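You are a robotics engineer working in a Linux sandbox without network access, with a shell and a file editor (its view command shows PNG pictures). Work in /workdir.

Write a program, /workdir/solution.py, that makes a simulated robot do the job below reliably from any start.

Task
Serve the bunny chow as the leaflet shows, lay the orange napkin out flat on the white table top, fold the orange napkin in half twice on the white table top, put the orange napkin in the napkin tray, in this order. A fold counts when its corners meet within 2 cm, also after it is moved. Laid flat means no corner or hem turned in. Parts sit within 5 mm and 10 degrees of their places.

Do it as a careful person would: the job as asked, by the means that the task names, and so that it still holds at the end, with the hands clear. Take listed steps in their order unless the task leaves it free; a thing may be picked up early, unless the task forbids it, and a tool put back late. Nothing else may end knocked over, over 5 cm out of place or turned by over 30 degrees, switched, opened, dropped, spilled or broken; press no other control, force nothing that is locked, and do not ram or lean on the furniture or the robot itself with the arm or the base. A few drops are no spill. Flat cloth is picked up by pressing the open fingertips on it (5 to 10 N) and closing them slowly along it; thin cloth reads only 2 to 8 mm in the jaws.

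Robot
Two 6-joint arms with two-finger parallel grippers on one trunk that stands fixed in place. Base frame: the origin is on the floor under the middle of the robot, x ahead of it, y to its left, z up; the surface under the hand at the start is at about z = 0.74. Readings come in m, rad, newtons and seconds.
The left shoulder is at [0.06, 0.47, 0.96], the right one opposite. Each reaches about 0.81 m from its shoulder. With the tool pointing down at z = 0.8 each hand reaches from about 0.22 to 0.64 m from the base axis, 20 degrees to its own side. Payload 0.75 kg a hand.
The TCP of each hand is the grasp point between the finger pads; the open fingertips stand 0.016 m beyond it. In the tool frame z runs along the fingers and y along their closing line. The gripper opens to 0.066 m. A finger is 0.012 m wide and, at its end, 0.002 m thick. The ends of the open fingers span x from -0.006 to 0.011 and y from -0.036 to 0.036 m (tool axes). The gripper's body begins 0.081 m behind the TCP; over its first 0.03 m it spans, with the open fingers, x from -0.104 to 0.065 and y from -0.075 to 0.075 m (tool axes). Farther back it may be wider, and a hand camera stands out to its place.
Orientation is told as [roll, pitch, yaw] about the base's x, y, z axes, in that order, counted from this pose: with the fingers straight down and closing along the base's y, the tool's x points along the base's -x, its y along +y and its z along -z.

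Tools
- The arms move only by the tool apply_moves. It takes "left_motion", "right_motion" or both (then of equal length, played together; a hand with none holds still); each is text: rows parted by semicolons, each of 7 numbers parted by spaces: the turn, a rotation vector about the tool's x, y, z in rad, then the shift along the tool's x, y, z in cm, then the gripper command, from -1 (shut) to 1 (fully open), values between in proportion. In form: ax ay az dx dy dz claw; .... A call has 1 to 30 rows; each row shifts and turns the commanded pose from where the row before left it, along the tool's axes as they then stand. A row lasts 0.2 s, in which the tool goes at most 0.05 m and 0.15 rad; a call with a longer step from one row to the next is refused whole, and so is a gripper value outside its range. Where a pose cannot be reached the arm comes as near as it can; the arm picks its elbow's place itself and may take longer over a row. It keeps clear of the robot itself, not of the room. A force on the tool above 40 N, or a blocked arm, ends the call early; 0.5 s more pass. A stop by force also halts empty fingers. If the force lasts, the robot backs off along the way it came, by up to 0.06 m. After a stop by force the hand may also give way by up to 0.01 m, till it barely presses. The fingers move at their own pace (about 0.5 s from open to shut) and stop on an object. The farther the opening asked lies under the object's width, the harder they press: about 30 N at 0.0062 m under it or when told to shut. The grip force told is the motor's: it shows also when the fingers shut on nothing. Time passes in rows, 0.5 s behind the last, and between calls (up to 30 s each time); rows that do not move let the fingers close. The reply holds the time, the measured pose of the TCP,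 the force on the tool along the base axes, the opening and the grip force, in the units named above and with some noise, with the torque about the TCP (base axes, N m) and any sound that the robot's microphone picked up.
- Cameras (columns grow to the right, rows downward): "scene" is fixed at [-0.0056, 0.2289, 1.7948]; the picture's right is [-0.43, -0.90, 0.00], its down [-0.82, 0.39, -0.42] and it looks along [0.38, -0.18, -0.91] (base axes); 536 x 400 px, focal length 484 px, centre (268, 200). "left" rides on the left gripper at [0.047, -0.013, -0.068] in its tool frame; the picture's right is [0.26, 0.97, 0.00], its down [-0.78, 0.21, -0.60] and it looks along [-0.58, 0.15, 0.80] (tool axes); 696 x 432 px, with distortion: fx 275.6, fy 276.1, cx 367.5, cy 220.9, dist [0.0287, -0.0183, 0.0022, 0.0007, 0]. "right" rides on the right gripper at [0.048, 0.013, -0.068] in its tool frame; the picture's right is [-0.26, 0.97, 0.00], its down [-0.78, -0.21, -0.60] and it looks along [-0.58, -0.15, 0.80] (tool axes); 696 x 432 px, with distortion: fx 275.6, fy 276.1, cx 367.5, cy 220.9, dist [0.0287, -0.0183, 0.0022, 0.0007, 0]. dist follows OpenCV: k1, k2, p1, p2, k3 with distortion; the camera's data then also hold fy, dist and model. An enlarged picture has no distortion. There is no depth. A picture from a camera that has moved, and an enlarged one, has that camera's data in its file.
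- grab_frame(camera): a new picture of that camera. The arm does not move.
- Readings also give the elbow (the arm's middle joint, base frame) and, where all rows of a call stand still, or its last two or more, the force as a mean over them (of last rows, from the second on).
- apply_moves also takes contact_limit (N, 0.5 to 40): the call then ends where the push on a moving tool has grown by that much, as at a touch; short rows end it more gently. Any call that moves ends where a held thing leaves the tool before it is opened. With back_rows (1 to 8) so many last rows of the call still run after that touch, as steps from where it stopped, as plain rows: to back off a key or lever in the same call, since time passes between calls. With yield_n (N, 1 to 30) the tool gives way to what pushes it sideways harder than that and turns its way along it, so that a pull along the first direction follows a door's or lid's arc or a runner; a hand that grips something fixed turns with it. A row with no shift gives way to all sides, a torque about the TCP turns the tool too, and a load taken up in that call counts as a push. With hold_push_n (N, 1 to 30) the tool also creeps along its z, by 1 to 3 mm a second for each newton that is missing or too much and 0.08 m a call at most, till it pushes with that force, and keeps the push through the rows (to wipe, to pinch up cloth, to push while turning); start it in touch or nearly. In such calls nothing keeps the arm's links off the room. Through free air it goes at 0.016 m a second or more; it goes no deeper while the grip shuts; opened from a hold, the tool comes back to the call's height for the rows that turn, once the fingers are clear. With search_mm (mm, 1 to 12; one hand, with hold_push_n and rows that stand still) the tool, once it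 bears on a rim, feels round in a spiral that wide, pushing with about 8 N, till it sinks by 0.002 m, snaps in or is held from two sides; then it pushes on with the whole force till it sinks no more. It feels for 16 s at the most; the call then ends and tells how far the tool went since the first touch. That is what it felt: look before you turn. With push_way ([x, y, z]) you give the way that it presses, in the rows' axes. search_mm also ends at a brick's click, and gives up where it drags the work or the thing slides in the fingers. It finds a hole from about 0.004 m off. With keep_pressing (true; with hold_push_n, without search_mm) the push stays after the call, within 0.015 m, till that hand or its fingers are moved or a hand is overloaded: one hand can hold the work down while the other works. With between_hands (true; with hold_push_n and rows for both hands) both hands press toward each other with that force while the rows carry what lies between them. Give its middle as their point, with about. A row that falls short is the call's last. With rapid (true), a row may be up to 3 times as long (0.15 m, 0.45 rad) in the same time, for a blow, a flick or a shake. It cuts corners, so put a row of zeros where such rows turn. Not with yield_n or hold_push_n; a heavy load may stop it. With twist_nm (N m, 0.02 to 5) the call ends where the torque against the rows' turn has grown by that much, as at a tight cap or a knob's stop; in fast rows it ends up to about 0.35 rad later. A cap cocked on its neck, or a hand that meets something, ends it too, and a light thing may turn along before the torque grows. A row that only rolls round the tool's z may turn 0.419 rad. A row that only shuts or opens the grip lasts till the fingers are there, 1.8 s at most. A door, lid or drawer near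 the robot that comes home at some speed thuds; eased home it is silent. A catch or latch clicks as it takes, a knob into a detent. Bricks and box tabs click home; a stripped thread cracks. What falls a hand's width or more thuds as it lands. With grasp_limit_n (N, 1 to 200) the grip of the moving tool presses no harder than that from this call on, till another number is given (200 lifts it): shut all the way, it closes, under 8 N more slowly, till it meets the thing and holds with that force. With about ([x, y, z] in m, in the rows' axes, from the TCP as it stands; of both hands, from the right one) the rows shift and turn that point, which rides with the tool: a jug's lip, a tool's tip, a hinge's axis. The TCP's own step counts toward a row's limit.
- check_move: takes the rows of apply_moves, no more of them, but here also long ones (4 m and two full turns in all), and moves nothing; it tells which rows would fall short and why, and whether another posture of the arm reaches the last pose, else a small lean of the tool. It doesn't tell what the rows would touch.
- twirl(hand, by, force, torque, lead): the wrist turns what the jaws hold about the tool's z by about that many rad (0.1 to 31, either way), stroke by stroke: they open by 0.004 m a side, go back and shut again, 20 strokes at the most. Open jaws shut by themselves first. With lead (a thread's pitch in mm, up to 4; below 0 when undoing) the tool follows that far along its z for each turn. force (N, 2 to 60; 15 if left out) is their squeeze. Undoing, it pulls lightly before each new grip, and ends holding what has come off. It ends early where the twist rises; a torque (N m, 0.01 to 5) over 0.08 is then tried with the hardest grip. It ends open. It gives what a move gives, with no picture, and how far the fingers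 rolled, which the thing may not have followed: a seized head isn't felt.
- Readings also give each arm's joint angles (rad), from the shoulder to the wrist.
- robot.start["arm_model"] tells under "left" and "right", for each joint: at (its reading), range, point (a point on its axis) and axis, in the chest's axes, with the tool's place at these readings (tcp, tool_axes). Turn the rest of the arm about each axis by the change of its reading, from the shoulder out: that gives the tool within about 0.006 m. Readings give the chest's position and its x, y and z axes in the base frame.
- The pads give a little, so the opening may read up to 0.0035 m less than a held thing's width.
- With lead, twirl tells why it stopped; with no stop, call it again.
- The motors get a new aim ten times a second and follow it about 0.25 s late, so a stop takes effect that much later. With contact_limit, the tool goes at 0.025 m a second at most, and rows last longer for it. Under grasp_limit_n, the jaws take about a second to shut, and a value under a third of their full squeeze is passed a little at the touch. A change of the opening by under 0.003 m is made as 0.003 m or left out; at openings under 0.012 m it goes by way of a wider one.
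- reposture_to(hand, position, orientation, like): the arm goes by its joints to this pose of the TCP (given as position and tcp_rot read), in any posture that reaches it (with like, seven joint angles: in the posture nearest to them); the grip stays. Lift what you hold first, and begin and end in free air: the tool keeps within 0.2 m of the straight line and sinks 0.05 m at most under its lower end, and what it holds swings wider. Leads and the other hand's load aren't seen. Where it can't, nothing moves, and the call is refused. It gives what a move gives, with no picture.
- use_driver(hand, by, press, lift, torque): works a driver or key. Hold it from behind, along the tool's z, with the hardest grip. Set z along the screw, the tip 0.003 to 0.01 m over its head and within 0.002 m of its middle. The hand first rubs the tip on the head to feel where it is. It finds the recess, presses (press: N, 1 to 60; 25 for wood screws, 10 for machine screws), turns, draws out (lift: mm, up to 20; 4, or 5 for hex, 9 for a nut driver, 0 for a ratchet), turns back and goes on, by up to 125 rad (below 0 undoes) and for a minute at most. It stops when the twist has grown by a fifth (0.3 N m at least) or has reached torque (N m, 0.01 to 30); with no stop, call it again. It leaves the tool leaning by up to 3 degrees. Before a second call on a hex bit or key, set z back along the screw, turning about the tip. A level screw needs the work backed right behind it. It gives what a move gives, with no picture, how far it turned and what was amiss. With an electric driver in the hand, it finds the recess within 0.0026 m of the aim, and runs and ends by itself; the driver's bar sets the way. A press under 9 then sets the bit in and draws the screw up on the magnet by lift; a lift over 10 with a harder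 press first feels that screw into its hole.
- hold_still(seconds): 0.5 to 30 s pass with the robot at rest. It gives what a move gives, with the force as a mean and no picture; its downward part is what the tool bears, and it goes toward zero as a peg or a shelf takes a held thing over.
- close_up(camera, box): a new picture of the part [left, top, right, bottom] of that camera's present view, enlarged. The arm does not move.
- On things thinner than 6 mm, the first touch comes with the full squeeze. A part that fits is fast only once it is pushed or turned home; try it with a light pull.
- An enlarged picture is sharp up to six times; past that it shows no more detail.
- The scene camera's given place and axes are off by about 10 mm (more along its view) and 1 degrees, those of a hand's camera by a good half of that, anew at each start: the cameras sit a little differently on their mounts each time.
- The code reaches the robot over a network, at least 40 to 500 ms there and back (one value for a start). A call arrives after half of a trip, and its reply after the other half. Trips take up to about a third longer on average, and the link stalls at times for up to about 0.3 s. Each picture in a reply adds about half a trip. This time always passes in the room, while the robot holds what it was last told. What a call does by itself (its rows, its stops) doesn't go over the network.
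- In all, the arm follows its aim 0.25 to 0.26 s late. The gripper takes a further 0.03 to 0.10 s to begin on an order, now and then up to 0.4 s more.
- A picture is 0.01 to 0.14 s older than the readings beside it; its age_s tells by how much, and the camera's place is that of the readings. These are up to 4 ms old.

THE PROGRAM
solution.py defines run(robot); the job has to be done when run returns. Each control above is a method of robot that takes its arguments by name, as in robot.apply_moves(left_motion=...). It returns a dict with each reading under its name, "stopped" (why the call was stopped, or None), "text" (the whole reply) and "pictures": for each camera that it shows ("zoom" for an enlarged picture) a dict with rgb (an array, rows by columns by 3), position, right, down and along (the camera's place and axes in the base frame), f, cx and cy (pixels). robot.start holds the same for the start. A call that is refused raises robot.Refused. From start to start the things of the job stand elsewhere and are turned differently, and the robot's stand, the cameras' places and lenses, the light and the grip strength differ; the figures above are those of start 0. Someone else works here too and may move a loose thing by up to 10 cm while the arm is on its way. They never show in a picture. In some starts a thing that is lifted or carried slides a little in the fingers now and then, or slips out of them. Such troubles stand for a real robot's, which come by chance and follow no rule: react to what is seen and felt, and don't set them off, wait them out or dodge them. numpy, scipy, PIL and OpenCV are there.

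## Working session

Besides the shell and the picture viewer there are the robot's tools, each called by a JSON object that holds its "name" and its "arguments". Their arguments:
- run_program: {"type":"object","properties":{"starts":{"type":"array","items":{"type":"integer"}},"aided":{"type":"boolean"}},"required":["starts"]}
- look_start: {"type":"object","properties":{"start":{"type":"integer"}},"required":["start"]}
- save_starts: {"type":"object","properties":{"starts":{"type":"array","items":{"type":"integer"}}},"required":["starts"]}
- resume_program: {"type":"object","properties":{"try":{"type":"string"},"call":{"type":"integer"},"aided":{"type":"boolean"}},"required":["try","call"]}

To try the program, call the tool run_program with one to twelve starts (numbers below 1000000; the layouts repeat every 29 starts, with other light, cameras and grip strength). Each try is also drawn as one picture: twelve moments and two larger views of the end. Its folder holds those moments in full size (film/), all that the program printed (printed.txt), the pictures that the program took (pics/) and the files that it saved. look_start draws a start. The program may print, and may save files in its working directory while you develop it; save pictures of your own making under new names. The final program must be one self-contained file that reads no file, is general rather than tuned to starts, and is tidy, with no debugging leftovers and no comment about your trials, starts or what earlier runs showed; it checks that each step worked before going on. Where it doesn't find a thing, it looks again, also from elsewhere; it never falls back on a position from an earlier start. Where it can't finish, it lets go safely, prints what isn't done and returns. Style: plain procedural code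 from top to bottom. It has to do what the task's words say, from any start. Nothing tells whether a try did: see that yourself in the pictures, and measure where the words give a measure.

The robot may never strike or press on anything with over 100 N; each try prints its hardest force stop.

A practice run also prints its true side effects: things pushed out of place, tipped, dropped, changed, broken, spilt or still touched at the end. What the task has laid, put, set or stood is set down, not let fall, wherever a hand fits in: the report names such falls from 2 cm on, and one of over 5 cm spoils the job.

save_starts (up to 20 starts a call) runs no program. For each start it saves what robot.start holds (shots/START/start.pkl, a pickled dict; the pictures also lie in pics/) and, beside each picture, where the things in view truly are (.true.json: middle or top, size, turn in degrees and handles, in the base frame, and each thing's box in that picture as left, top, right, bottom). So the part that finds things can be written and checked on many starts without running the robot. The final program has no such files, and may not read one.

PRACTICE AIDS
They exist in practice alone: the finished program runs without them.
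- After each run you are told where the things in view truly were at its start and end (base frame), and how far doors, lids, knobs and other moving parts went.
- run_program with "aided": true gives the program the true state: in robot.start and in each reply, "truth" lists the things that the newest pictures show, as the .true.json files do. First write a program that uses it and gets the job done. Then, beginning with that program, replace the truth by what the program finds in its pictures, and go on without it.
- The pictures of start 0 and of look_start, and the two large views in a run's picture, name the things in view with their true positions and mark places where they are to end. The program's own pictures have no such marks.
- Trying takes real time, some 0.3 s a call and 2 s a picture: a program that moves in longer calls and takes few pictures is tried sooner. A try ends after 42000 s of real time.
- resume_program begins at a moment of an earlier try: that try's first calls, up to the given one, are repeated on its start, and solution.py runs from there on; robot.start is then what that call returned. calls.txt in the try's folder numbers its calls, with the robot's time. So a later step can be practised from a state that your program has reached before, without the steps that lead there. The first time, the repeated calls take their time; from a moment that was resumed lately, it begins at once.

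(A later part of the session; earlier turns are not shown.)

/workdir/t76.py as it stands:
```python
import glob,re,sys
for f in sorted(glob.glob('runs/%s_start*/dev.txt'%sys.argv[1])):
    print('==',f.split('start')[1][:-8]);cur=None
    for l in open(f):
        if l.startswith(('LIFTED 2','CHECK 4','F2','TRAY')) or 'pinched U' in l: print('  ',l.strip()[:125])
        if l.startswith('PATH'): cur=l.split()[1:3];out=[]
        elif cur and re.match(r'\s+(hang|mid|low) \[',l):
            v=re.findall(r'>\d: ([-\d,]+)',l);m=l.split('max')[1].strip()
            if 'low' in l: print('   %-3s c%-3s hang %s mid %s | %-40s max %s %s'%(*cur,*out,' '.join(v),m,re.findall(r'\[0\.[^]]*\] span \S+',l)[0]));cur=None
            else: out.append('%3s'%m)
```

```bash
cd /workdir && cat src/p1_arms.py && cat dev_hooks.py && python3 t76.py 192
```

```text
"""Serve the bunny chow, spread the napkin, fold it twice and put it in its tray.

Lengths are in metres, angles in radians.  A pose of a hand is
[x, y, z, roll, pitch, yaw], with x, y, z the point between its fingertips.
"""
import cv2
import numpy as np
from scipy import ndimage
from scipy.optimize import least_squares
from scipy.spatial.transform import Rotation

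HANDS = ("left", "right")
SIDE = {"left": 1.0, "right": -1.0}
TABLE = 0.74
OPENING = 0.066
TIP = np.array([0.0035, 0.0, 0.016])
DOWN = np.diag([-1.0, 1.0, -1.0])
FLANGE = np.array([[0.0, 0.0, 1.0], [0.0, 1.0, 0.0], [-1.0, 0.0, 0.0]])
UPPER_ARM, ELBOW_BEND, FOREARM, WRIST = np.hypot(0.3, 0.06), np.arctan2(0.06, 0.3), 0.3, 0.2
JOINT_LOW = np.array([-2.9, -1.7, 0.2, -2.0, 0.22, -2.9])
JOINT_HIGH = np.array([2.9, 1.15, 2.95, 2.0, 2.1, 2.9])
# A first guess of how far each joint trails its command when it runs backward and forward.
TRAIL = np.array([[-0.002, -0.015, -0.008, -0.002, -0.005, -0.002], [0.002, 0.0, 0.0, 0.002, 0.0, 0.002]])

JOB = {}     # the robot, its last reply and the steps that are done
ARM = {}     # for each hand: its calibration and what it was last told
PLACE = {}   # for each thing: [x, y, yaw], as last seen
LEVEL = {}   # for each thing that is not on the table top itself: the height of its underside


# ---------------------------------------------------------------- geometry

def turn(axis, angle):
    """Rotation matrices about the x (0), y (1) or z (2) axis."""
    angle = np.asarray(angle, float)
    i, j = (axis + 1) % 3, (axis + 2) % 3
    m = np.zeros(angle.shape + (3, 3))
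    m[..., axis, axis] = 1.0
    m[..., i, i] = m[..., j, j] = np.cos(angle)
    m[..., j, i] = np.sin(angle)
    m[..., i, j] = -np.sin(angle)
    return m


def spin(vector):
    return Rotation.from_rotvec(vector).as_matrix()


def spin_of(matrix):
    return Rotation.from_matrix(matrix).as_rotvec()


def wrap(angle, period=2 * np.pi):
    return (angle + period / 2) % period - period / 2


def length(v):
    return np.linalg.norm(v, axis=-1)


def unit(v):
    return v / np.maximum(length(v), 1e-9)[..., None]


def heading(v):
    return np.arctan2(v[..., 1], v[..., 0])


def way(angle):
    return np.stack([np.cos(angle), np.sin(angle)], -1)


def at_height(xy, z):
    xy = np.asarray(xy, float)[..., :2]
    return np.concatenate([xy, np.broadcast_to(z, xy.shape[:-1])[..., None]], -1)


def attitude(pose):
    """The tool's axes (as columns) at these poses."""
    return turn(2, pose[..., 5]) @ turn(1, pose[..., 4]) @ turn(0, pose[..., 3]) @ DOWN


def make_pose(hand, point, axes):
    """The pose with this point and these axes, its yaw on the turn the wrist can take."""
    pose = np.r_[point, Rotation.from_matrix(axes @ DOWN).as_euler("xyz")]
    outward = bearing(hand, point)
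    pose[5] = outward + wrap(pose[5] - outward)
    return pose


def raised(pose, by):
    return pose + np.array([0, 0, by, 0, 0, 0])


def other(hand):
    return "right" if hand == "left" else "left"


# ---------------------------------------------------------------- arms

def bearing(hand, point):
    return heading(np.asarray(point)[..., :2] - ARM[hand]["shoulder"][:2])


def forward(hand, q):
    """TCP and tool axes for these joint angles."""
    waist = turn(2, q[..., 0])
    upper = waist @ turn(1, q[..., 1] + ELBOW_BEND)
    fore = waist @ turn(1, q[..., 1] + q[..., 2] - np.pi / 2)
    axes = fore @ turn(0, q[..., 3]) @ turn(1, q[..., 4]) @ turn(0, q[..., 5]) @ FLANGE
    tcp = UPPER_ARM * upper[..., 2] + FOREARM * fore[..., 0] + WRIST * axes[..., 2]
    return ARM[hand]["shoulder"] + tcp, axes


def inverse(hand, tcp, axes, longest=UPPER_ARM + FOREARM - 1e-4):
    """Joint angles, elbow up; a pose beyond reach gives the arm stretched towards it."""
    w = tcp - WRIST * axes[..., 2] - ARM[hand]["shoulder"]
    span = np.minimum(length(w), longest)
    rise = np.arctan2(length(w[..., :2]), w[..., 2])
    upper = rise - np.arccos((UPPER_ARM ** 2 + span ** 2 - FOREARM ** 2) / (2 * UPPER_ARM * span))
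    fore = np.arctan2(UPPER_ARM * np.cos(upper) - span * np.cos(rise),
                      span * np.sin(rise) - UPPER_ARM * np.sin(upper))
    m = np.swapaxes(turn(2, heading(w)) @ turn(1, fore), -1, -2) @ axes @ FLANGE.T
    return np.stack([heading(w), upper - ELBOW_BEND, fore - upper + ELBOW_BEND + np.pi / 2,
                     np.arctan2(m[..., 1, 0], -m[..., 2, 0]), np.arccos(np.clip(m[..., 0, 0], -1, 1)),
                     np.arctan2(m[..., 0, 1], m[..., 0, 2])], -1)


def joints_for(hand, pose):
    """The joint readings at which the fingertips truly are at this pose."""
    fault, axes = ARM[hand]["fault"], attitude(pose)
    return inverse(hand, pose[..., :3] - axes @ TIP - fault[6:9], axes, 0.602) - fault[:6]


def true_tool(hand, q, fault):
    """True TCP and axes at these readings.  A fault holds the six joint offsets,
    the shift of the arm's foot, and the shift and turn of the hand's camera."""
    tcp, axes = forward(hand, q + fault[:6])
    return tcp + fault[6:9], axes


def reachable(hand, pose):
    q = joints_for(hand, pose)
    bend = q[..., 2] + ARM[hand]["fault"][2]
    return ((q > JOINT_LOW) & (q < JOINT_HIGH)).all(-1) & (bend > 0.46)


def read_tool(hand, reply):
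    angles = np.r_[0.0, 0.0, 0.0, reply[hand + "_tcp_rot"]]
    return np.array(reply[hand + "_position"], float), attitude(angles)


def read_joints(hand):
    return inverse(hand, *read_tool(hand, JOB["reply"]))


def where(hand):
    """The pose at which the fingertips are now."""
    tcp, axes = true_tool(hand, read_joints(hand), ARM[hand]["fault"])
    return make_pose(hand, tcp + axes @ TIP, axes)


def gap(hand):
    return JOB["reply"][hand + "_finger_gap"]


def begin(robot):
    for state in (JOB, ARM, PLACE, LEVEL):
        state.clear()
    JOB.update(robot=robot, reply=robot.start, done=[])
    for hand in HANDS:
        tcp, axes = read_tool(hand, robot.start)
        picture = robot.start["pictures"][hand]
        shoulder = np.add(robot.start["chest position"], robot.start["arm_model"][hand]["point"][1])
        ARM[hand] = dict(shoulder=shoulder, fault=np.zeros(15), lead=np.zeros(6), trail=TRAIL.copy(), aim=(tcp, axes),
                         opening=gap(hand), white=None, drifted=True, misses=0,
                         mount=(axes.T @ (picture["position"] - tcp), axes.T @ camera_axes(picture)))
        ARM[hand]["goal"] = where(hand)


def learn_trail(hand, commands, before):
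    """Note how far the joints that ran in this move trail their commands."""
    q = read_joints(hand)
    last_step = commands[-1] - commands[max(len(commands) - 4, 0)]
    for trail, sign in zip(ARM[hand]["trail"], (-1, 1)):
        ran = (sign * (q - before) > 0.008) & (sign * last_step > 0.003)
        trail += 0.35 * np.clip(commands[-1] - q - trail, -0.015, 0.015) * ran


def step_towards(aim, tcp, axes):
    """The next aim of a tool, no farther from the last than a row may go."""
    shift, twist = tcp - aim[0], spin_of(aim[1].T @ axes)
    share = 1 / max(1.0, length(shift) / 0.049, length(twist) / 0.148)
    return aim[0] + share * shift, aim[1] @ spin(share * twist)


def is_off_aim(hand):
    """True if the hand is farther from its commanded pose than soft joints can account for."""
    (tcp, axes), aim = read_tool(hand, JOB["reply"]), ARM[hand]["aim"]
    return length(tcp - aim[0]) > 0.08 or length(spin_of(aim[1].T @ axes)) > 0.3


def play(paths, **options):
    """Run rows of [pose, opening] for one or both hands.  True if nothing stopped them."""
    count = max(len(path) for path in paths.values())
    for first in range(0, count, 30):
        motions, commands = {}, {}
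        for hand, path in paths.items():
            arm = ARM[hand]
            part = np.asarray(path)[np.minimum(np.arange(first, min(first + 30, count)), len(path) - 1)]
            commands[hand] = np.vstack([inverse(hand, *arm["aim"]), joints_for(hand, part[:, :6]) + arm["lead"]])
            aims = [arm["aim"]]
            for tcp, axes in zip(*forward(hand, commands[hand][1:])):
                aims.append(step_towards(aims[-1], tcp, axes))
            rows = [np.r_[spin_of(a.T @ b), a.T @ (q - p) * 100, np.clip(2 * opening / OPENING - 1, -1, 1)]
                    for (p, a), (q, b), opening in zip(aims, aims[1:], part[:, 6])]
            motions[hand + "_motion"] = ";".join(" ".join("%.5f" % v for v in row) for row in rows)
            arm.update(aim=aims[-1], goal=part[-1, :6], opening=part[-1, 6])
        before = {hand: read_joints(hand) for hand in paths}
        reply = JOB["reply"] = JOB["robot"].apply_moves(**motions, **options)
        # Where one hand falls short, the call ends for both.
        cut = reply["stopped"] or any(key.startswith(("left hand", "right hand")) for key in reply)
        for hand in paths:
            if cut or is_off_aim(hand):
                ARM[hand].update(aim=read_tool(hand, reply), goal=where(hand), lead=np.zeros(6), drifted=True)
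            else:
                learn_trail(hand, commands[hand], before[hand])
        if reply["stopped"]:
            return False
    return True


def line(start, end, count, opening):
    """Rows from one pose to another that set off and arrive gently."""
    s = np.arange(1, count + 1) / count
    s = 0.5 * s + 0.25 * (1 - np.cos(np.pi * s))
    return np.c_[start + s[:, None] * (end - start), np.full(count, opening)]


def glide(routes, pace=0.03, opening=None, fine=False, **options):
    """Take the hands together through their lists of poses, by pace per row.
    A fine move keeps the lead that was learnt against the joints' friction."""
    routes = {hand: np.vstack([ARM[hand]["goal"], route]) for hand, route in routes.items()}
    paths = {hand: [] for hand in routes}
    for leg in range(max(len(route) for route in routes.values()) - 1):
        ends = {hand: route[np.minimum([leg, leg + 1], len(route) - 1)] for hand, route in routes.items()}
        count = max(max(length(b[:3] - a[:3]) / pace, length(b[3:] - a[3:]) / min(0.1, 5 * pace))
                    for a, b in ends.values())
        for hand, (a, b) in ends.items():
            width = ARM[hand]["opening"] if opening is None else opening
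            paths[hand].extend(line(a, b, int(count) + 1, width))
    if not fine:
        for hand in routes:
            ARM[hand]["lead"] = np.zeros(6)
    return play(paths, **options)


def creep(poses, pace=0.008):
    """A short, exact move: the command runs ahead of each joint by as much as that joint will trail it."""
    for hand, pose in poses.items():
        arm, q = ARM[hand], read_joints(hand)
        to_go, lag = joints_for(hand, pose) - q, inverse(hand, *arm["aim"]) - q
        back, forth = 0.7 * arm["trail"] + 0.3 * arm["trail"].mean(0)
        lead = np.where(to_go > 0.0015, np.maximum(lag, forth), np.where(to_go < -0.0015, np.minimum(lag, back), lag))
        arm["lead"] = np.clip(lead, -0.06, 0.06)
    return glide(poses, pace, fine=True)


def trim(hands, within, tries=3):
    """Correct these hands sideways, at the height they have got to."""
    for _ in range(tries):
        misses = {hand: where(hand) - ARM[hand]["goal"] for hand in hands}
        astray = {hand: raised(ARM[hand]["goal"], miss[2]) for hand, miss in misses.items()
                  if length(miss[:2]) > within or length(wrap(miss[3:])) > 0.02}
        if not astray:
            return
        creep(astray)


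def renew_aim(hand):
    """After a touch the commanded pose is known only roughly: set it anew, in free air."""
    arm = ARM[hand]
    if arm["drifted"]:
        tcp, axes = arm["aim"]
        try:
            JOB["reply"] = JOB["robot"].reposture_to(
                hand=hand, position=tcp.tolist(), like=JOB["reply"][hand + "_joint angles"],
                orientation=Rotation.from_matrix(axes @ DOWN).as_euler("xyz").tolist())
            arm["drifted"] = False
        except JOB["robot"].Refused:
            pass


def set_opening(hands, opening, rows=1, **options):
    """Move the fingers to this opening in so many rows, with the hands still."""
    steps = np.arange(1, rows + 1) / rows
    return play({hand: [np.r_[ARM[hand]["goal"], gap(hand) + s * (opening - gap(hand))] for s in steps]
                 for hand in hands}, **options)


def rest_pose(hand):
    return np.array([0.3, 0.46 * SIDE[hand], 1.0, 0.0, 0.0, 0.0])


# ---- development hooks
import pickle as _pk, time as _time, copy as _copy, os as _os
np.set_printoptions(precision=4, suppress=True, linewidth=170)
_LOG = []
_DEV = dict(calls=0, n=0, truth={})
_mv = make_view
def make_view(hand, picture):
    v = _mv(hand, picture)
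    _LOG.append(dict(hand=hand, picture=picture, reply={k: x for k, x in JOB['reply'].items() if k != 'pictures'}, arm=_copy.deepcopy(ARM), place=_copy.deepcopy(PLACE), level=dict(LEVEL), tag=JOB.get('tag'), truth=_copy.deepcopy(_DEV['truth']), call=_DEV['calls']))
    v['n'] = len(_LOG) - 1
    return v
class _Proxy:
    def __init__(s, r):
        s.r = r; s.start = r.start; s.Refused = r.Refused; s.note(r.start)
    def note(s, reply):
        for t in reply.get('truth', []): _DEV['truth'][t['name']] = t
    def __getattr__(s, k):
        f = getattr(s.r, k)
        def g(**a):
            r = f(**a); _DEV['calls'] += 1; s.note(r)
            if k == 'apply_moves' and (r['stopped'] or any(' hand' in q for q in r)): print('   [%d] stop:' % _DEV['calls'], (r['stopped'] or '')[11:70], [(q[:5], r[q][7:80]) for q in r if ' hand out' in q])
            return r
        return g
_begin = begin
def begin(robot):
    _begin(_Proxy(robot))
def truth(name):
    for k, t in _DEV['truth'].items():
        if name in k and 'centre' in t: return t
def checkpoint(tag):
    print('checkpoint', tag, 'call', _DEV['calls'], 'time', JOB['reply']['time'])
    _pk.dump(dict(arm=ARM, place=PLACE, level=LEVEL, dev=_DEV, job={k: v for k, v in JOB.items() if k != 'robot'}), open('ck_%s.pkl' % tag, 'wb'))
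def restore(robot, run, tag):
    d = _pk.load(open('/workdir/runs/%s/ck_%s.pkl' % (run, tag), 'rb'))
    ARM.update(d['arm']); [a.setdefault('trail', TRAIL.copy()) for a in ARM.values()]; PLACE.update(d['place']); LEVEL.update(d.get('level', {})); JOB.update(d['job']); _DEV.update(d['dev']); JOB['robot'] = _Proxy(robot)
def dump():
    _pk.dump(dict(log=_LOG, jl=_JL, arm=ARM, place=PLACE, start=JOB['robot'].start, job={k: v for k, v in JOB.items() if k not in ('robot', 'reply')}), open('log.pkl', 'wb'))
def st(tag='', hands=HANDS):
    r = JOB['reply']
    print(tag, 't', r['time'], *['%s %s F%s gap %.4f g%.0f' % (h[0], where(h).round(4), r[h + '_wrist_force'], gap(h), r[h + '_grasp_force']) for h in hands])
def snap(name, cam='scene', at=None, rad=0.3):
    r = JOB['robot']
    if cam == 'scene' and at is not None:
        if 'scene' not in _DEV: _DEV['scene'] = {k: v for k, v in r.grab_frame(camera='scene')['pictures']['scene'].items() if k != 'rgb'}
        p = _DEV['scene']; l = (np.asarray(at) - p['position']) @ camera_axes(p); u, v = l[:2] / l[2] * p['f'] + [p['cx'], p['cy']]; s = rad * p['f'] / l[2]
< truncated lines 350-356 >
..._corners'])
    print(tag, 'nap', n['own_corners'], n['lies_open'], n['top_z'], np.round([np.linalg.norm(C[a] - C[(a + 1) % 4]) for a in range(4)], 3), {k: v for k, v in n.items() if k not in ('own_corners', 'lies_open', 'top_z', 'box', 'name', 'corners', 'centre')}); return C
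def topmap(name, views, c, rad=.22, marks=()):
    pts = at_height(grid(np.asarray(c[:2]) - rad, np.asarray(c[:2]) + rad, rad / 320), TABLE)
    im = np.dstack([from_above(views, [np.where(v['free'], v['rgb'][..., k] / v['white'][k] * 200, np.nan).astype(np.float32) for v in views], pts) for k in (2, 1, 0)])
    im = np.ascontiguousarray(np.clip(np.nan_to_num(im), 0, 255).astype(np.uint8)[::-1, ::-1])
    px = lambda p: (int((c[1] + rad - p[1]) * 320 / rad), int((c[0] + rad - p[0]) * 320 / rad))
    for x in np.arange(0, .9, .1):
        for y in np.arange(-.7, .8, .1): cv2.drawMarker(im, px((x, y)), (255, 0, 0), 0, 7)
    cv2.putText(im, '%.2f %.2f' % tuple(c[:2]), (500, 630), 0, .6, (255, 0, 0), 2)
    t = truth('orange napkin')
    for i, p in enumerate(t['own_corners'] if t else []): cv2.circle(im, px(p), 3, (0, 255, 0), -1); cv2.putText(im, str(i), px(p), 0, .6, (0, 160, 0), 2)
    for p in marks: cv2.circle(im, px(p), 5, (255, 0, 255), 1)
    _DEV['n'] += 1; cv2.imwrite('x%02d_%s.png' % (_DEV['n'], name), im)
_NM={'loaf':'curry','plug':'plug','spoon':'spoon','chutney':'chutney','carrot':'carrot','raita':'raita'}
def seat_truth(n):
    b,t=truth('board'),truth(_NM[n]);B=np.r_[b['centre'][:2],np.radians(b['yaw'])]
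    print('   TRUE',n,((own_frame(B,np.array(t['centre']))-SEATS[n][:2])*1e3).round(1),'yaw',round(np.degrees(wrap(np.radians(t['yaw'])-B[2],PERIOD.get(n,1e-9)))),'tilt',t['tilt'],t['foot_top_z'])
_JL = []
_play0 = play
def play(paths, **o):
    q0 = {h: (inverse(h, *ARM[h]['aim']), read_joints(h)) for h in paths}
    cm = {h: joints_for(h, np.asarray(p)[:, :6]) + ARM[h]['lead'] for h, p in paths.items()}
    r = _play0(paths, **o)
    for h in paths: _JL.append(dict(hand=h, c0=q0[h][0], q0=q0[h][1], cmd=cm[h], q=read_joints(h), ok=r, o=o, call=_DEV['calls'], tag=JOB.get('tag'), F=JOB['reply'][h + '_wrist_force'], gap=gap(h)))
    return r
import builtins as _b
def say(*a): _b.print(*a); print(*a)
def print(*a, **k):
    with open('dev.txt', 'a') as f: _b.print(*a, **k, file=f)
def aim_truth(view, name, hold):
    t = truth(_NM[name]); tip, tool = view['tool']; mid = tip + tool @ (hold[0] + hold[1] @ [0, 0, SIZE[name][3] / 2])
    base = truth('curry') if name == 'plug' else truth('board'); est = PLACE['loaf' if name == 'plug' else 'board']
    if t and base: print('   EST-TRUE held', ((mid - t['centre']) * 1e3).round(1), 'base', ((est[:2] - base['centre'][:2]) * 1e3).round(1), 'yaw %.0f' % np.degrees(where(view['hand'])[5]))
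def sidemap(view, points, ahead, hem):
    im = np.dstack([from_above([view], [np.where(view['free'], view['rgb'][..., k] / view['white'][k] * 200, np.nan).astype(np.float32)], points) for k in (2, 1, 0)])
    im = cv2.resize(np.clip(np.nan_to_num(im), 0, 255).astype(np.uint8), None, fx=3, fy=3)
    for a in ahead: cv2.drawMarker(im, (int((hem + .025) * 3000), int((a + .095) * 3000)), (255, 0, 0), 0, 15, 2)
    _DEV['n'] += 1; cv2.imwrite('x%02d_side.png' % _DEV['n'], im[::-1])
== 113
== 116
== 117
   pinched U 34 L 34 shift 2/2 y 1,1 top 19
   LIFTED 2 seen [[120, 120], [120, 117]] true [114 116 113 118] [-25 -27 -27 -29] h [42, 47] [0.002, 0.0024] True
   Z4  c153 hang  61 mid  47 | -18,-9,-1 -26,-15,-1 -22,-15,1           max 30 [0.0016, 0.0024] span -2
   S   c0   hang  37 mid  29 | -29,-11,-1 -32,-15,-1 -31,-18,1          max 36 [0.0016, 0.0024] span -1
   Z0  c0   hang  41 mid  34 | -16,-5,0 -23,-6,0 -23,-8,3               max 25 [0.0016, 0.0024] span -1
   Z3  c63  hang  29 mid  25 | -13,-2,0 -23,-8,0 -18,-8,3               max 25 [0.0016, 0.0024] span -0
   A5  c0   hang  43 mid  38 | -33,-6,-3 -36,-12,-3 -80,-13,-3          max 81 [0.0016, 0.0024] span -1
   A8  c42  hang 133 mid 123 | -2,3,-1 -5,-4,-1 -100,-21,-2             max 103 [0.0016, 0.0024] span -1
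   AS  c0   hang  73 mid  79 | 0,2,-1 -5,1,-2 -89,-31,-3                max 95 [0.0016, 0.0024] span -1
   A0  c0   hang  52 mid  93 | -2,3,-1 -5,0,-1 -77,-21,-1               max 80 [0.0016, 0.0024] span -1
   A3  c0   hang  70 mid  78 | -1,3,0 -8,2,-1 -83,-36,-1                max 92 [0.0016, 0.0024] span -0
   A5  c0   hang  74 mid  81 | 0,1,-1 -1,-3,-2 -82,-40,-3               max 92 [0.0016, 0.0024] span -0
   CHECK 4 true 91 top 28 excess [2. 9.] unfilled 0.077 hump 18
   F2 max 91 rel 36,-80,0 40,-82,1 38,-80,2 c3 [414. -72.   1.] open 0.26 top 28
== 118
   pinched U 31 L 32 shift 2/2 y -4,-1 top 19
   LIFTED 2 seen [[123, 121], [124, 124]] true [119 120 117 125] [-23 -14 -25 -13] h [44, 44] [0.0032, 0.0018] True
   pinched U 26 L 28 shift -1/-1 y 0,-1 top 21
   LIFTED 2 seen [[115, 120], [123, 118]] true [119 115 118 119] [-24 -24 -26 -25] h [45, 46] [0.0023, 0.0023] True
   A3  c0   hang  29 mid  23 | -1,-2,-2 -15,6,-4 -27,6,-4               max 28 [0.0023, 0.0023] span -1
   A5  c0   hang  57 mid  38 | -31,-37,-2 -35,23,-3 -58,-7,-3           max 59 [0.0023, 0.0023] span -1
   A8  c138 hang  53 mid  58 | -44,-41,-4 -34,27,-4 -70,2,-4            max 70 [0.0023, 0.0023] span 2
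   AS  c0   hang  50 mid  49 | -30,-41,-1 -14,12,-3 -28,13,-3           max 56 [0.0023, 0.0023] span -0
   A0  c0   hang  41 mid  49 | -29,-39,-2 -12,2,-4 -20,-4,-4            max 49 [0.0023, 0.0023] span 1
   Z3  c72  hang  46 mid  45 | -64,-29,0 -68,-8,0 -67,-17,1             max 70 [0.0023, 0.0023] span 1
   Z4  c159 hang  58 mid  37 | -48,-31,-1 -44,-3,0 -66,-8,0             max 66 [0.0023, 0.0023] span -2
   S   c0   hang  40 mid  48 | -6,-32,0 -24,-14,0 -25,-20,0             max 33 [0.0023, 0.0023] span 0
   Z0  c0   hang  24 mid  29 | -2,-27,-1 -13,-3,0 -12,-6,2              max 27 [0.0023, 0.0023] span -3
   Z3  c72  hang  36 mid  31 | -5,-39,-2 -20,-14,-2 -17,-17,-1          max 39 [0.0023, 0.0023] span 2
   CHECK 4 true 39 top 19 excess [ 3. 13.] unfilled 0.077 hump 20
   F2 max 39 rel 2,-4,-1 -12,21,-1 -18,-17,1 c3 [ 446. -150.    2.] open 0.27 top 19
   TRAY max 31 rel 6,-1,-2 10,12,-4 -8,-13,-1 c3 [291. 380.  10.] open 0.27 top 23
== 119
   pinched U 35 L 34 shift 0/-1 y 2,-3 top 18
   LIFTED 2 seen [[115, 121], [126, 119]] true [119 113 118 118] [-16 -25 -21 -21] h [44, 44] [0.0024, 0.0024] True
   Z3  c9   hang  50 mid  27 | -9,-3,0 -13,-2,2 -8,0,8                  max 13 [0.0024, 0.0024] span -1
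   Z4  c98  hang  71 mid  61 | -10,-4,-2 -18,-5,0 -10,-3,7              max 19 [0.0024, 0.0024] span -1
   S   c0   hang  19 mid  23 | -14,-2,-1 -16,-5,1 -15,-5,7              max 17 [0.0024, 0.0024] span -1
   Z0  c0   hang  25 mid  20 | -10,-1,-1 -13,-2,1 -9,-1,8               max 13 [0.0024, 0.0024] span -1
   A3  c0   hang  15 mid  30 | 1,5,-1 -12,3,-2 -29,11,-2                max 31 [0.0024, 0.0024] span -0
   A5  c0   hang  61 mid  67 | 0,4,-2 -10,1,-3 -45,-5,-4                max 45 [0.0024, 0.0024] span 0
   A8  c72  hang 112 mid  95 | -1,3,-1 -12,1,-2 -48,-7,-3               max 48 [0.0024, 0.0024] span -0
   AS  c0   hang  38 mid  55 | 0,4,-3 -7,7,-4 -53,4,-4                  max 53 [0.0024, 0.0024] span 0
   A0  c0   hang  25 mid  50 | 0,3,-2 -5,1,-3 -36,-7,-3                 max 37 [0.0024, 0.0024] span -0
   A5  c0   hang  41 mid  53 | -2,4,-2 -10,3,-3 -46,-6,-4               max 47 [0.0024, 0.0024] span 0
   CHECK 4 true 46 top 25 excess [ 8. 10.] unfilled 0.087 hump 17
   F2 max 46 rel 8,-36,1 8,-45,2 4,-46,4 c3 [ 389. -116.    0.] open 0.26 top 25
   TRAY max 8 rel 2,-6,1 1,-8,2 -2,-5,4 c3 [384. 348.   6.] open 0.27 top 21
== 120
   pinched U 32 L 7 shift 5/3 y 6,12 top 20
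   LIFTED 2 seen [[131, 125], [137, 128]] true [116 114 137 129] [-23 -10  -4  -2] h [43, 44] [0.0022, 0.0019] False
   pinched U 32 L 31 shift 3/3 y -0,1 top 24
   LIFTED 2 seen [[127, 122], [132, 122]] true [117 117 132 118] [-25 -15  -7 -16] h [43, 46] [0.0025, 0.0019] True
   pinched U 25 L 22 shift 4/3 y 2,10 top 18
   LIFTED 2 seen [[121, 119], [121, 122]] true [117 117 116 119] [-21 -20 -19 -21] h [45, 46] [0.0028, 0.0025] True
   A0  c0   hang  22 mid  27 | 0,-1,-2 -2,-4,-3 -20,2,-3                max 20 [0.0028, 0.0025] span -2
   A3  c0   hang  23 mid  29 | -1,1,-2 -5,1,-4 -22,3,-4                 max 22 [0.0028, 0.0025] span -0
   A5  c0   hang  78 mid  58 | 0,2,-3 -8,-2,-3 -57,-24,-3               max 62 [0.0028, 0.0025] span -1
   A8  c13  hang 114 mid  89 | -8,3,-2 -18,-3,-2 -99,-42,-2             max 108 [0.0028, 0.0025] span 0
   AS  c0   hang  45 mid  62 | 0,0,-3 -8,2,-4 -89,-43,-3                max 99 [0.0028, 0.0025] span 1
   Z0  c0   hang  49 mid  12 | -7,-2,-1 -9,2,0 -2,-9,12                 max 18 [0.0028, 0.0025] span -2
   Z3  c53  hang  45 mid  25 | -7,-3,0 -13,-2,0 0,-8,12                 max 18 [0.0028, 0.0025] span -4
   Z4  c142 hang  69 mid  55 | -13,-6,-2 -18,-6,-2 0,-9,12              max 23 [0.0028, 0.0025] span -4
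   S   c0   hang  50 mid  15 | -11,0,0 -13,-1,1 -9,-9,11                max 17 [0.0028, 0.0025] span -3
   Z3  c53  hang  40 mid  23 | -11,-4,-1 -14,-4,0 -3,-8,11              max 16 [0.0028, 0.0025] span -2
   CHECK 4 true 16 top 17 excess [5. 8.] unfilled 0.081 hump 19
   F2 max 16 rel 9,-4,-12 6,-5,-13 -5,-8,-12 c3 [ 452. -155.   14.] open 0.27 top 17
== 121
   pinched U 32 L 30 shift -1/-1 y 3,-2 top 20
   LIFTED 2 seen [[123, 120], [123, 123]] true [121 117 121 122] [-17 -15 -15 -13] h [45, 42] [0.0018, 0.002] True
   pinched U 27 L 22 shift -3/-1 y 5,-7 top 20
   LIFTED 2 seen [[123, 121], [123, 123]] true [123 115 116 124] [-23 -18 -22 -15] h [46, 46] [0.0018, 0.002] True
   Z0  c0   hang  99 mid  91 | 19,-83,-1 -29,-60,16 -11,-14,2           max 85 [0.0018, 0.002] span -2
   Z3  c131 hang 115 mid 122 | 18,-110,-3 -47,-81,11 -5,-14,1           max 112 [0.0016, 0.002] span -0
   Z4  c220 hang 125 mid 130 | 24,-132,0 -51,-118,6 -8,-16,5            max 134 [0.0016, 0.002] span 0
   S   c8   hang 124 mid 104 | 3,-94,-1 -64,-94,15 -30,-31,2            max 115 [0.0016, 0.002] span -1
   A0  c0   hang 115 mid 116 | 25,-94,25 -19,-98,-2 -12,-14,-4          max 100 [0.0018, 0.002] span -1
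   A3  c0   hang 127 mid 148 | 24,-82,25 -1,-104,1 -11,-14,-4           max 104 [0.0016, 0.002] span -0
   A5  c17  hang 138 mid 142 | 28,-119,21 -19,-119,2 -34,7,-5           max 143 [0.0016, 0.002] span -0
   A8  c187 hang 121 mid 173 | 7,-135,24 -19,-111,0 -47,-4,-4           max 144 [0.0016, 0.002] span 2
   AS  c0   hang 148 mid 139 | 31,-119,0 8,-80,-4 -36,-2,-4             max 135 [0.0016, 0.002] span -0
   A5  c17  hang 164 mid 198 | 13,-176,10 16,-131,-5 -33,-28,-5         max 177 [0.0016, 0.002] span -2
   CHECK 4 true 180 top 34 excess [31. 55.] unfilled 0.292 hump 18
   F2 max 180 rel -49,-102,0 -88,-130,15 42,-7,4 c3 [359. -89.   1.] open 0.31 top 34
== 122
   pinched U 35 L 33 shift 1/2 y -3,0 top 18
   LIFTED 2 seen [[119, 115], [120, 122]] true [119 118 122 121] [-14 -11 -15  -8] h [46, 45] [0.0023, 0.002] True
   AS  c0   hang 124 mid 145 | 30,-124,2 30,-121,1 -74,24,0             max 180 [0.0023, 0.002] span -1
   A0  c0   hang 127 mid 139 | 38,-115,1 34,-123,0 -17,-1,0             max 132 [0.0023, 0.002] span -1
   A3  c0   hang 141 mid 147 | 32,-130,0 28,-134,-1 -20,10,0            max 152 [0.0023, 0.0016] span -1
   A5  c0   hang 158 mid 163 | 30,-148,-7 20,-163,-6 -22,11,0           max 179 [0.0023, 0.0016] span -1
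   A8  c115 hang 172 mid 182 | 8,-153,-23 -16,-183,-13 -44,29,0         max 214 [0.0023, 0.0016] span -1
   S   c0   hang 142 mid 116 | 16,-98,0 -5,-105,-1 -16,-10,0            max 105 [0.0023, 0.0016] span -2
   Z0  c0   hang 128 mid 122 | 21,-109,-1 -1,-120,-2 -2,-2,2            max 120 [0.0023, 0.0016] span -1
   Z3  c45  hang 154 mid 160 | 19,-135,-6 -15,-168,-5 -2,-24,-3         max 169 [0.0023, 0.0016] span -1
   Z4  c135 hang 164 mid 175 | 20,-142,-6 -7,-184,-5 9,-30,-4           max 184 [0.0023, 0.0016] span -0
   Z3  c45  hang 157 mid 165 | 20,-135,-7 -32,-168,-6 9,-28,-5          max 171 [0.0023, 0.0016] span -0
   CHECK 4 true 172 top 33 excess [19. 55.] unfilled 0.276 hump 18
   F2 max 172 rel 106,99,-1 44,98,-2 -7,-29,4 c3 [ 413. -103.    2.] open 0.3 top 33
== 123
== 124
   pinched U 31 L 28 shift 1/2 y 6,-1 top 22
   LIFTED 2 seen [[130, 123], [128, 124]] true [121 119 129 121] [-16  -9 -16  -8] h [44, 44] [0.0015, 0.0022] True
   A8  c42  hang 209 mid 155 | -14,-164,0 -51,-100,0 -18,-26,0          max 164 [0.0015, 0.0022] span -0
   AS  c0   hang 200 mid 145 | 28,-152,0 -39,-130,0 -15,1,0             max 159 [0.0015, 0.0022] span 1
   A0  c0   hang 197 mid 197 | 10,-134,0 -18,-203,0 -3,-3,0             max 204 [0.0015, 0.0022] span 0
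   A3  c0   hang 208 mid 192 | 33,-164,-1 -29,-211,0 0,-3,0             max 213 [0.0015, 0.0022] span 1
   A5  c0   hang 232 mid 201 | 27,-203,1 -38,-182,1 -22,-15,1           max 205 [0.0015, 0.0022] span 1
   Z4  c123 hang 193 mid 232 | 9,-194,-11 -21,-254,-13 -12,-26,-6       max 255 [0.0015, 0.0022] span -0
   S   c0   hang 211 mid 190 | -15,-108,3 -49,-162,-5 -10,-13,-2        max 169 [0.0015, 0.0022] span -1
   Z0  c0   hang 175 mid 183 | -1,-112,6 -39,-175,-4 -6,-7,3            max 179 [0.0015, 0.0022] span 0
   Z3  c32  hang 242 mid 254 | 12,-176,2 -42,-242,-7 -8,-10,2           max 246 [0.0015, 0.0022] span 2
   Z3  c32  hang 223 mid 243 | 37,-179,-6 -32,-250,-9 -11,-12,-2        max 252 [0.0015, 0.0022] span 3
   CHECK 4 true 254 top 29 excess [  9. 115.] unfilled 0.238 hump 22
   F2 max 254 rel 124,206,-8 31,171,-5 -15,-6,2 c3 [ 439. -151.    9.] open 0.37 top 29
== 97
== 98
   pinched U 35 L 34 shift 0/-0 y 2,-2 top 18
   LIFTED 2 seen [[118, 119], [124, 119]] true [115 115 116 119] [-17 -17 -19 -17] h [46, 45] [0.0023, 0.0023] True
   A3  c0   hang  38 mid  53 | 2,2,-4 -7,4,-5 -30,13,-5                 max 35 [0.0023, 0.0023] span 1
   A5  c0   hang  24 mid  19 | -2,1,-4 -14,8,-5 -52,12,-5               max 53 [0.0023, 0.0023] span 0
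   A8  c125 hang  89 mid  72 | -1,2,-2 -18,10,-3 -113,-40,-3            max 120 [0.0023, 0.0023] span 1
   AS  c0   hang  67 mid  73 | 1,2,-4 -11,10,-5 -100,-54,-4             max 116 [0.0023, 0.0023] span 1
   A0  c0   hang  51 mid 108 | 1,3,-3 -10,9,-5 -97,-49,-3               max 111 [0.0023, 0.0023] span 1
   S   c0   hang  48 mid  45 | -28,-9,-1 -31,-9,1 -26,-29,1             max 39 [0.0023, 0.0023] span -2
   Z0  c0   hang  41 mid  17 | -12,-2,0 -12,2,4 -4,-11,4                max 15 [0.0023, 0.0023] span -3
   Z3  c33  hang  38 mid  22 | -11,-2,0 -18,-3,2 -1,-10,5               max 19 [0.0023, 0.0023] span -4
   Z4  c105 hang  77 mid  36 | -39,-5,-12 -43,-8,-12 -23,-13,-8         max 45 [0.0023, 0.0023] span -2
   Z3  c33  hang  47 mid  37 | -13,-1,0 -18,-3,3 0,-9,5                 max 19 [0.0023, 0.0023] span -4
   CHECK 4 true 18 top 15 excess [3. 5.] unfilled 0.060 hump 11
   F2 max 18 rel 17,-4,-2 13,-6,-4 0,-8,-5 c3 [ 435. -150.    6.] open 0.27 top 15
```

```bash
cd /workdir && for f in runs/192_start*/dev.txt runs/190_start*/dev.txt; do echo -n "$f: " | sed 's/runs.//;s/.dev.txt//'; grep -E '^checkpoint|^END' $f | awk '{ if ($1=="END") printf "END %d", $NF; else printf "%s %d, ", $2, $NF}'; echo; done; nproc; uptime; cat src/p6_board.py
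```

```text
192_start113: served 362, END 572
192_start116: END 714
192_start117: served 453, up 833, END 1080
192_start118: served 307, up 659, beside 922, END 950
192_start119: served 370, up 682, beside 930, END 960
192_start120: served 317, up 795, END 1002
192_start121: served 446, up 866, END 1100
192_start122: served 404, up 864, END 1096
192_start123: served 327, END 492
192_start124: served 446, up 927, END 1155
192_start97: served 385, END 812
192_start98: served 364, up 767, END 992
190_start100: served 354, room 404, turned 671, turned2 2644, f2 2732, beside 2778, tray 2812, END 2870
190_start110: served 357, room 407, turned 715, turned2 859, turned3 955, f2 1057, beside 1114, tray 1148, END 1207
190_start115: served 394, room 422, turned 671, turned2 1853, turned3 4819, f2 4911, beside 4966, beside2 4989, tray 5045, END 5078
190_start89: served 302, room 324, turned 613, turned2 742, END 8267
190_start90: served 371, room 417, turned 685, turned2 801, f2 893, beside 945, tray 977, END 1031
190_start91: served 340, room 362, turned 708, turned2 2121, turned3 2840, f2 2927, beside 2971, tray 3000, END 3031
190_start92: served 392, room 414, turned 671, END 6059
190_start93: served 386, room 515, turned 802, turned2 1373, f2 1466, beside 1525, tray 1558, END 1663
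190_start94: served 453, room 556, turned 1239, f2 1329, beside 1382, tray 1415, END 1516
190_start95: served 336, room 440, turned 776, turned2 829, f2 907, beside 954, tray 982, END 1080
190_start96: served 366, room 366, turned 598, turned2 729, turned3 4211, turned4 4312, turned5 4459, turned6 5028, turned7 5159, turned8 5325, turned9 5455, f2 5543, beside 5589, tray 5638, END 5646
190_start99: served 332, room 383, turned 692, END 8825
2
 21:57:42 up 11:48,  0 users,  load average: 0.01, 0.01, 0.04


# ---------------------------------------------------------------- making room for the napkin

NAPKIN = 0.298


def napkin_spot():
    """The middle of the place where the napkin is to be spread: before the leaflet, beside the tray."""
    farthest = PLACE["leaflet"][0] if "leaflet" in PLACE else JOB["edge"] + 0.41
    x = min(max(JOB["edge"] + 0.185, 0.42), farthest - 0.185)
    return np.array([max(x, 0.365), min(0.03, outline("tray")[:, 1].min() - 0.19)])


def see_board():
    """Measure the board, looking farther around where it has been moved."""
    hand = nearer_hand(PLACE["board"])
    for distance, reach in ((0.3, 0.04), (0.36, 0.14)):
        view = look_at(hand, PLACE["board"], distance)
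        if measure(view, "board", 0.0) or measure(view, "board", reach):
            return True
    return False


def push_poses(hand, sign):
    """Leaning poses with both fingertips at the side of the board from which it is pushed to the left (1) or right (-1)."""
    yaw = PLACE["board"][2]
    push = sign * np.pi / 2 + wrap(yaw - sign * np.pi / 2, np.pi / 2)
    touch = PLACE["board"][:2] - SIZE["board"][int(abs(np.cos(push - yaw)) < 0.7)] * way(push)
    return unwound(hand, [[*touch, TABLE + 0.007, 0.0, -lean * np.cos(flip), push + flip]
                          for lean in np.arange(0.2, 1.05, 0.1) for flip in (0.0, np.pi)])


def slide_board(target):
    """Push the board, with what is on it, sideways to this point.  True once it is seen there."""
    for _ in range(8):
        if not see_board():
            return False
        ahead, aside = np.clip(target[:2] - PLACE["board"][:2], -0.06, 0.06)
        print('   slide', PLACE['board'], target)  #D
        if abs(aside) < 0.012:
            return True
        sign, plans = np.sign(aside), []
        before = np.array([0, -0.014 * sign, 0, 0, 0, 0])
        after = np.array([np.clip(ahead, -0.2 * abs(aside), 0.2 * abs(aside)), aside, 0, 0, 0, 0])
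        for hand in HANDS:
            poses = push_poses(hand, sign)
            cost = (awkwardness(hand, poses, np.full(len(poses), OPENING), ["board", "heap"]) + np.abs(poses[:, 4])
                    + strain(hand, poses + before) + strain(hand, poses + after))
            plans.append((cost.min(), hand, cost.argmin()))
        cost, hand, choice = min(plans)
        if cost > 100:
            return False
        planned = push_poses(hand, sign)[choice]
        print('   push', hand, planned, cost)  #D
        park(other(hand))
        travel(hand, raised(planned + before, 0.06), OPENING)
        measure(look(hand), "board", 0.14)
        pose = push_poses(hand, sign)[choice]
        if length(pose[:2] - planned[:2]) < 0.015:
            lower({hand: pose + before}, [0.03, 0.012, 0.0])
            creep({hand: pose + after}, pace=0.005)
            creep({hand: raised(pose + after + before, 0.008)})
            glide({hand: raised(pose + after + before, 0.07)}, pace=0.012, fine=True)
            renew_aim(hand)
            settle("board", PLACE["board"] + after[:3])
    return False


def make_room():
    """Push the board to the right until the napkin has room beside it."""
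    excess = outline("board")[:, 1].max() - (JOB["spot"][1] - 0.195)
    return excess < 0.012 or slide_board(PLACE["board"][:2] - [0, excess])
```

```bash
cd /workdir && grep -E "PATH Z0|NAPKIN spot" runs/192_start*/dev.txt | sed 's/runs.//;s/.dev.txt//'; grep -h "NAPKIN spot" runs/19[01]_start*/dev.txt | cut -c1-90; cat src/p4_room.py; cat t75.py
```

```text
192_start117:PATH Z0 0 [ 0.315  0.    -0.   ]
192_start118:PATH Z0 0 [ 0.33  0.   -0.  ]
192_start119:PATH Z0 0 [ 0.315  0.    -0.   ]
192_start120:PATH Z0 0 [ 0.315  0.    -0.   ]
192_start121:PATH Z0 0 [ 0.345  0.    -0.   ]
192_start122:PATH Z0 0 [ 0.315  0.    -0.   ]
192_start124:PATH Z0 0 [ 0.315  0.    -0.   ]
192_start98:PATH Z0 0 [ 0.315  0.    -0.   ]
NAPKIN spot [0.4022 0.0114] 0.17800000000000007 [ 0.5872 -0.0775 -0.084 ] [0.3236 0.3066 1
NAPKIN spot [0.4083 0.03  ] 0.17500000000000007 [ 0.5933 -0.2155 -0.004 ] [0.4422 0.4441 1
NAPKIN spot [0.3787 0.03  ] 0.1990000000000001 [ 0.5637 -0.13   -0.004 ] [0.3969 0.4289 1.
NAPKIN spot [0.42 0.03] 0.18100000000000008 [ 0.6149 -0.154   0.028 ] [0.3465 0.4662 0.203
NAPKIN spot [0.3672 0.03  ] 0.17800000000000007 [ 0.5522 -0.1225  0.044 ] [0.3634 0.4418 1
NAPKIN spot [0.42 0.03] 0.1960000000000001 [ 0.6165 -0.1555  0.028 ] [0.4488 0.348  0.302 
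NAPKIN spot [0.42 0.03] 0.22900000000000012 [ 0.6613 -0.2485  0.044 ] [0.4275 0.3768 1.000
NAPKIN spot [0.465 0.03 ] 0.28000000000000014 [ 0.7164 -0.136   0.028 ] [0.4962 0.5113 1.4
NAPKIN spot [0.42 0.03] 0.17500000000000007 [ 0.6106 -0.0145 -0.004 ] [0.3339 0.5622 0.340
NAPKIN spot [0.42 0.03] 0.18100000000000008 [ 0.6083 -0.1585 -0.02  ] [0.359  0.4321 0.188
NAPKIN spot [0.42   0.0177] 0.18100000000000008 [ 0.7846  0.335  -0.012 ] [0.3595 0.3237 1
NAPKIN spot [ 0.42   -0.0116] 0.22900000000000012 [ 0.6562 -0.2305  0.012 ] [0.4633 0.3021


# ---------------------------------------------------------------- keeping clear

# The hand's body as boxes of (x from, x to, half y, back from, back to), counted from the fingertips.
HAND_BOXES = ((-0.04, 0.028, 0.078, 0.088, 0.122), (0.028, 0.062, 0.024, 0.085, 0.11),
              (-0.12, -0.04, 0.027, 0.11, 0.155), (-0.043, 0.025, 0.04, 0.13, 0.21))
DECK_FRONT, DECK_TOP = 0.165, 0.89


def hand_points(opening):
    """Points on the hand's surface in the tool's axes, the fingers' ends left out."""
    points = [(x, sign * (opening / 2 + y), -back) for back in (0.008, 0.018, 0.03, 0.045, 0.06, 0.075)
              for x in (-0.005 - 0.4 * back, 0.0, 0.005 + 0.26 * back)
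              for y in (0.09 * back, 0.002 + min(0.42 * back, 0.028)) for sign in (-1, 1)]
    for low, high, half, *backs in HAND_BOXES:
        points += [(x, y, -back) for x in np.linspace(low, high, 3) for y in np.linspace(-half, half, 2 + int(half / 0.015))
                   for back in backs]
    return np.array(points)


def clearance(poses, points, skip=()):
    """For each pose, how near these points of the hand come to anything."""
    points = poses[..., None, :3] + points @ np.swapaxes(attitude(poses), -1, -2)
    gaps = [points[..., 2] - TABLE + 0.012, np.maximum(points[..., 0] - DECK_FRONT + 0.01, points[..., 2] - DECK_TOP)]
    gaps += [np.maximum(*distance_to(name, points)) for name in PLACE if name in SIZE and name not in skip]
    if "leaflet" in PLACE:
        aside = np.abs(own_frame(PLACE["leaflet"], points)[..., 1]) - LEAFLET_HALF
        gaps.append(np.max([0.9 * before_leaflet(points), aside, points[..., 2] - TABLE - LEAFLET_HEIGHT], 0) - 0.004)
    return np.min(gaps, 0).min(-1)


def unwound(hand, poses):
    """These poses, with each yaw on the turn that the wrist can take."""
    poses, outward = np.array(poses, float), bearing(hand, poses)
    poses[..., 5] = outward + wrap(poses[..., 5] - outward)
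    return poses


def strain(hand, poses):
    """0 where the arm is at ease, rising to 1 near its limits and to 100 beyond them."""
    q = joints_for(hand, poses)
    room = np.minimum(q - JOINT_LOW, JOINT_HIGH - q).min(-1)
    return np.where(reachable(hand, poses), np.maximum(np.clip(1 - room / 0.2, 0, 1), np.clip(2 - q[..., 2] / 0.4, 0, 1)), 100.0)


def backed(poses, by):
    """These poses, drawn back along the fingers."""
    poses = np.array(poses, float)
    poses[..., :3] -= by * attitude(poses)[..., 2]
    return poses


def combinations(*choices):
    return np.stack(np.meshgrid(*choices, indexing="ij"), -1).reshape(-1, len(choices))


def travel(hand, goal, opening=None, load=None, skip=(), pace=0.03):
    """Go to a pose over whatever lies between; load holds points of what the hand carries."""
    start = ARM[hand]["goal"]
    points = np.vstack([hand_points(OPENING if load is None else gap(hand)), [[0, 0, 0]] if load is None else load])
    best = (-1.0, None)
    for height, pull in combinations(max(start[2], goal[2]) + np.arange(0, 0.15, 0.015), [0.0, 0.1]):
        first, last = np.r_[start[:2], height, start[3:]], np.r_[goal[:2], height, goal[3:]]
        middle = (first + last) / 2
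        middle[0] = max(middle[0] - pull, min(middle[0], 0.32))
        room = clearance(np.vstack([np.linspace(first, middle, 12)[1:], np.linspace(middle, last, 12)[:-1]]), points, skip).min()
        if room > best[0] + 0.003:
            best = (room, [first, middle, last, goal] if pull else [first, last, goal])
        if room > 0.028:
            break
    return glide({hand: best[1]}, pace, opening)


def park(hand):
    if length(ARM[hand]["goal"] - rest_pose(hand)) > 0.01:
        travel(hand, rest_pose(hand))
        renew_aim(hand)


def view_pose(hand, target, distance, slant=0.0):
    """A clear pose from which the hand's camera looks down on this point: as steeply as it can, or with this slant from its own side."""
    target = at_height(target, TABLE)
    yaw = 0.0 if slant else bearing(hand, target) / 2
    angles = combinations(np.array([-0.3, 0.0, 0.3]) - SIDE[hand] * slant, np.arange(-0.7, 0.55, 0.1), yaw + np.arange(-1.2, 1.3, 0.3))
    poses = unwound(hand, aim_camera(hand, target, distance, angles))
    eyes, _ = camera_at(hand, poses[:, :3], attitude(poses), ARM[hand]["fault"])
    cost = (length(unit(eyes - target)[:, :2] - [0.0, SIDE[hand] * slant]) * 3 + np.abs(angles[:, 0] + SIDE[hand] * slant)
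            + np.abs(angles[:, 2] - yaw) * 0.4 + strain(hand, poses)
            + 50 * (clearance(poses, hand_points(OPENING)) < 0.035) + 50 * (poses[:, 2] < TABLE + 0.09))
    return poses[cost.argmin()]


def nearer_hand(point):
    return "left" if point[1] > 0.05 else "right"


def look_at(hand, target, distance, slant=0.0, **carrying):
    park(other(hand))
    travel(hand, view_pose(hand, target, distance, slant), **(carrying or {"opening": OPENING}))
    return look(hand)


# ---------------------------------------------------------------- touching down

def push_felt(hand):
    return JOB["reply"][hand + "_wrist_force"][2] - ARM[hand]["idle"]


def lower(poses, heights):
    """Come down to these poses through these heights, noting at the first what force is felt in free air."""
    for step, height in enumerate(heights):
        creep({hand: raised(pose, height) for hand, pose in poses.items()}, pace=0.012)
        if not step:
            for hand in poses:
                ARM[hand]["idle"] = JOB["reply"][hand + "_wrist_force"][2]


def press(hands, force, deepest=0.004):
    """Lean the shoulders on until the hands push down with this force, or have sunk that far below their goals."""
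    for _ in range(8):
        weak = [hand for hand in hands if push_felt(hand) < force - 1 and where(hand)[2] > ARM[hand]["goal"][2] - deepest]
        if not weak:
            return
        for hand in weak:
            ARM[hand]["lead"][1] += np.clip((force - push_felt(hand)) / 700, 0.002, 0.012)
        play({hand: [np.r_[ARM[hand]["goal"], ARM[hand]["opening"]]] * 2 for hand in weak})
import pickle,time
exec(open('lib.py').read());exec(open('zip.py').read())
np.set_printoptions(precision=3,suppress=True,linewidth=150)
for s in (101,109,114):
    d=pickle.load(open('runs/191_start%d/ck_f2.pkl'%s,'rb'));ARM.update(d['arm']);PLACE.clear();PLACE.update(d['place']);LEVEL.update(d['level']);JOB.update(d['job'])
    print(s,JOB['spot'],outline('board')[:,1].max())
    for n,v in VARS.items():
        t=time.time();c,p,R=best_zip(.119,**v)
        print('  ',n,round(c),np.array(p),np.array([short(h,R[h]) for h in HANDS]).ravel(),'%.1f'%(time.time()-t))
```

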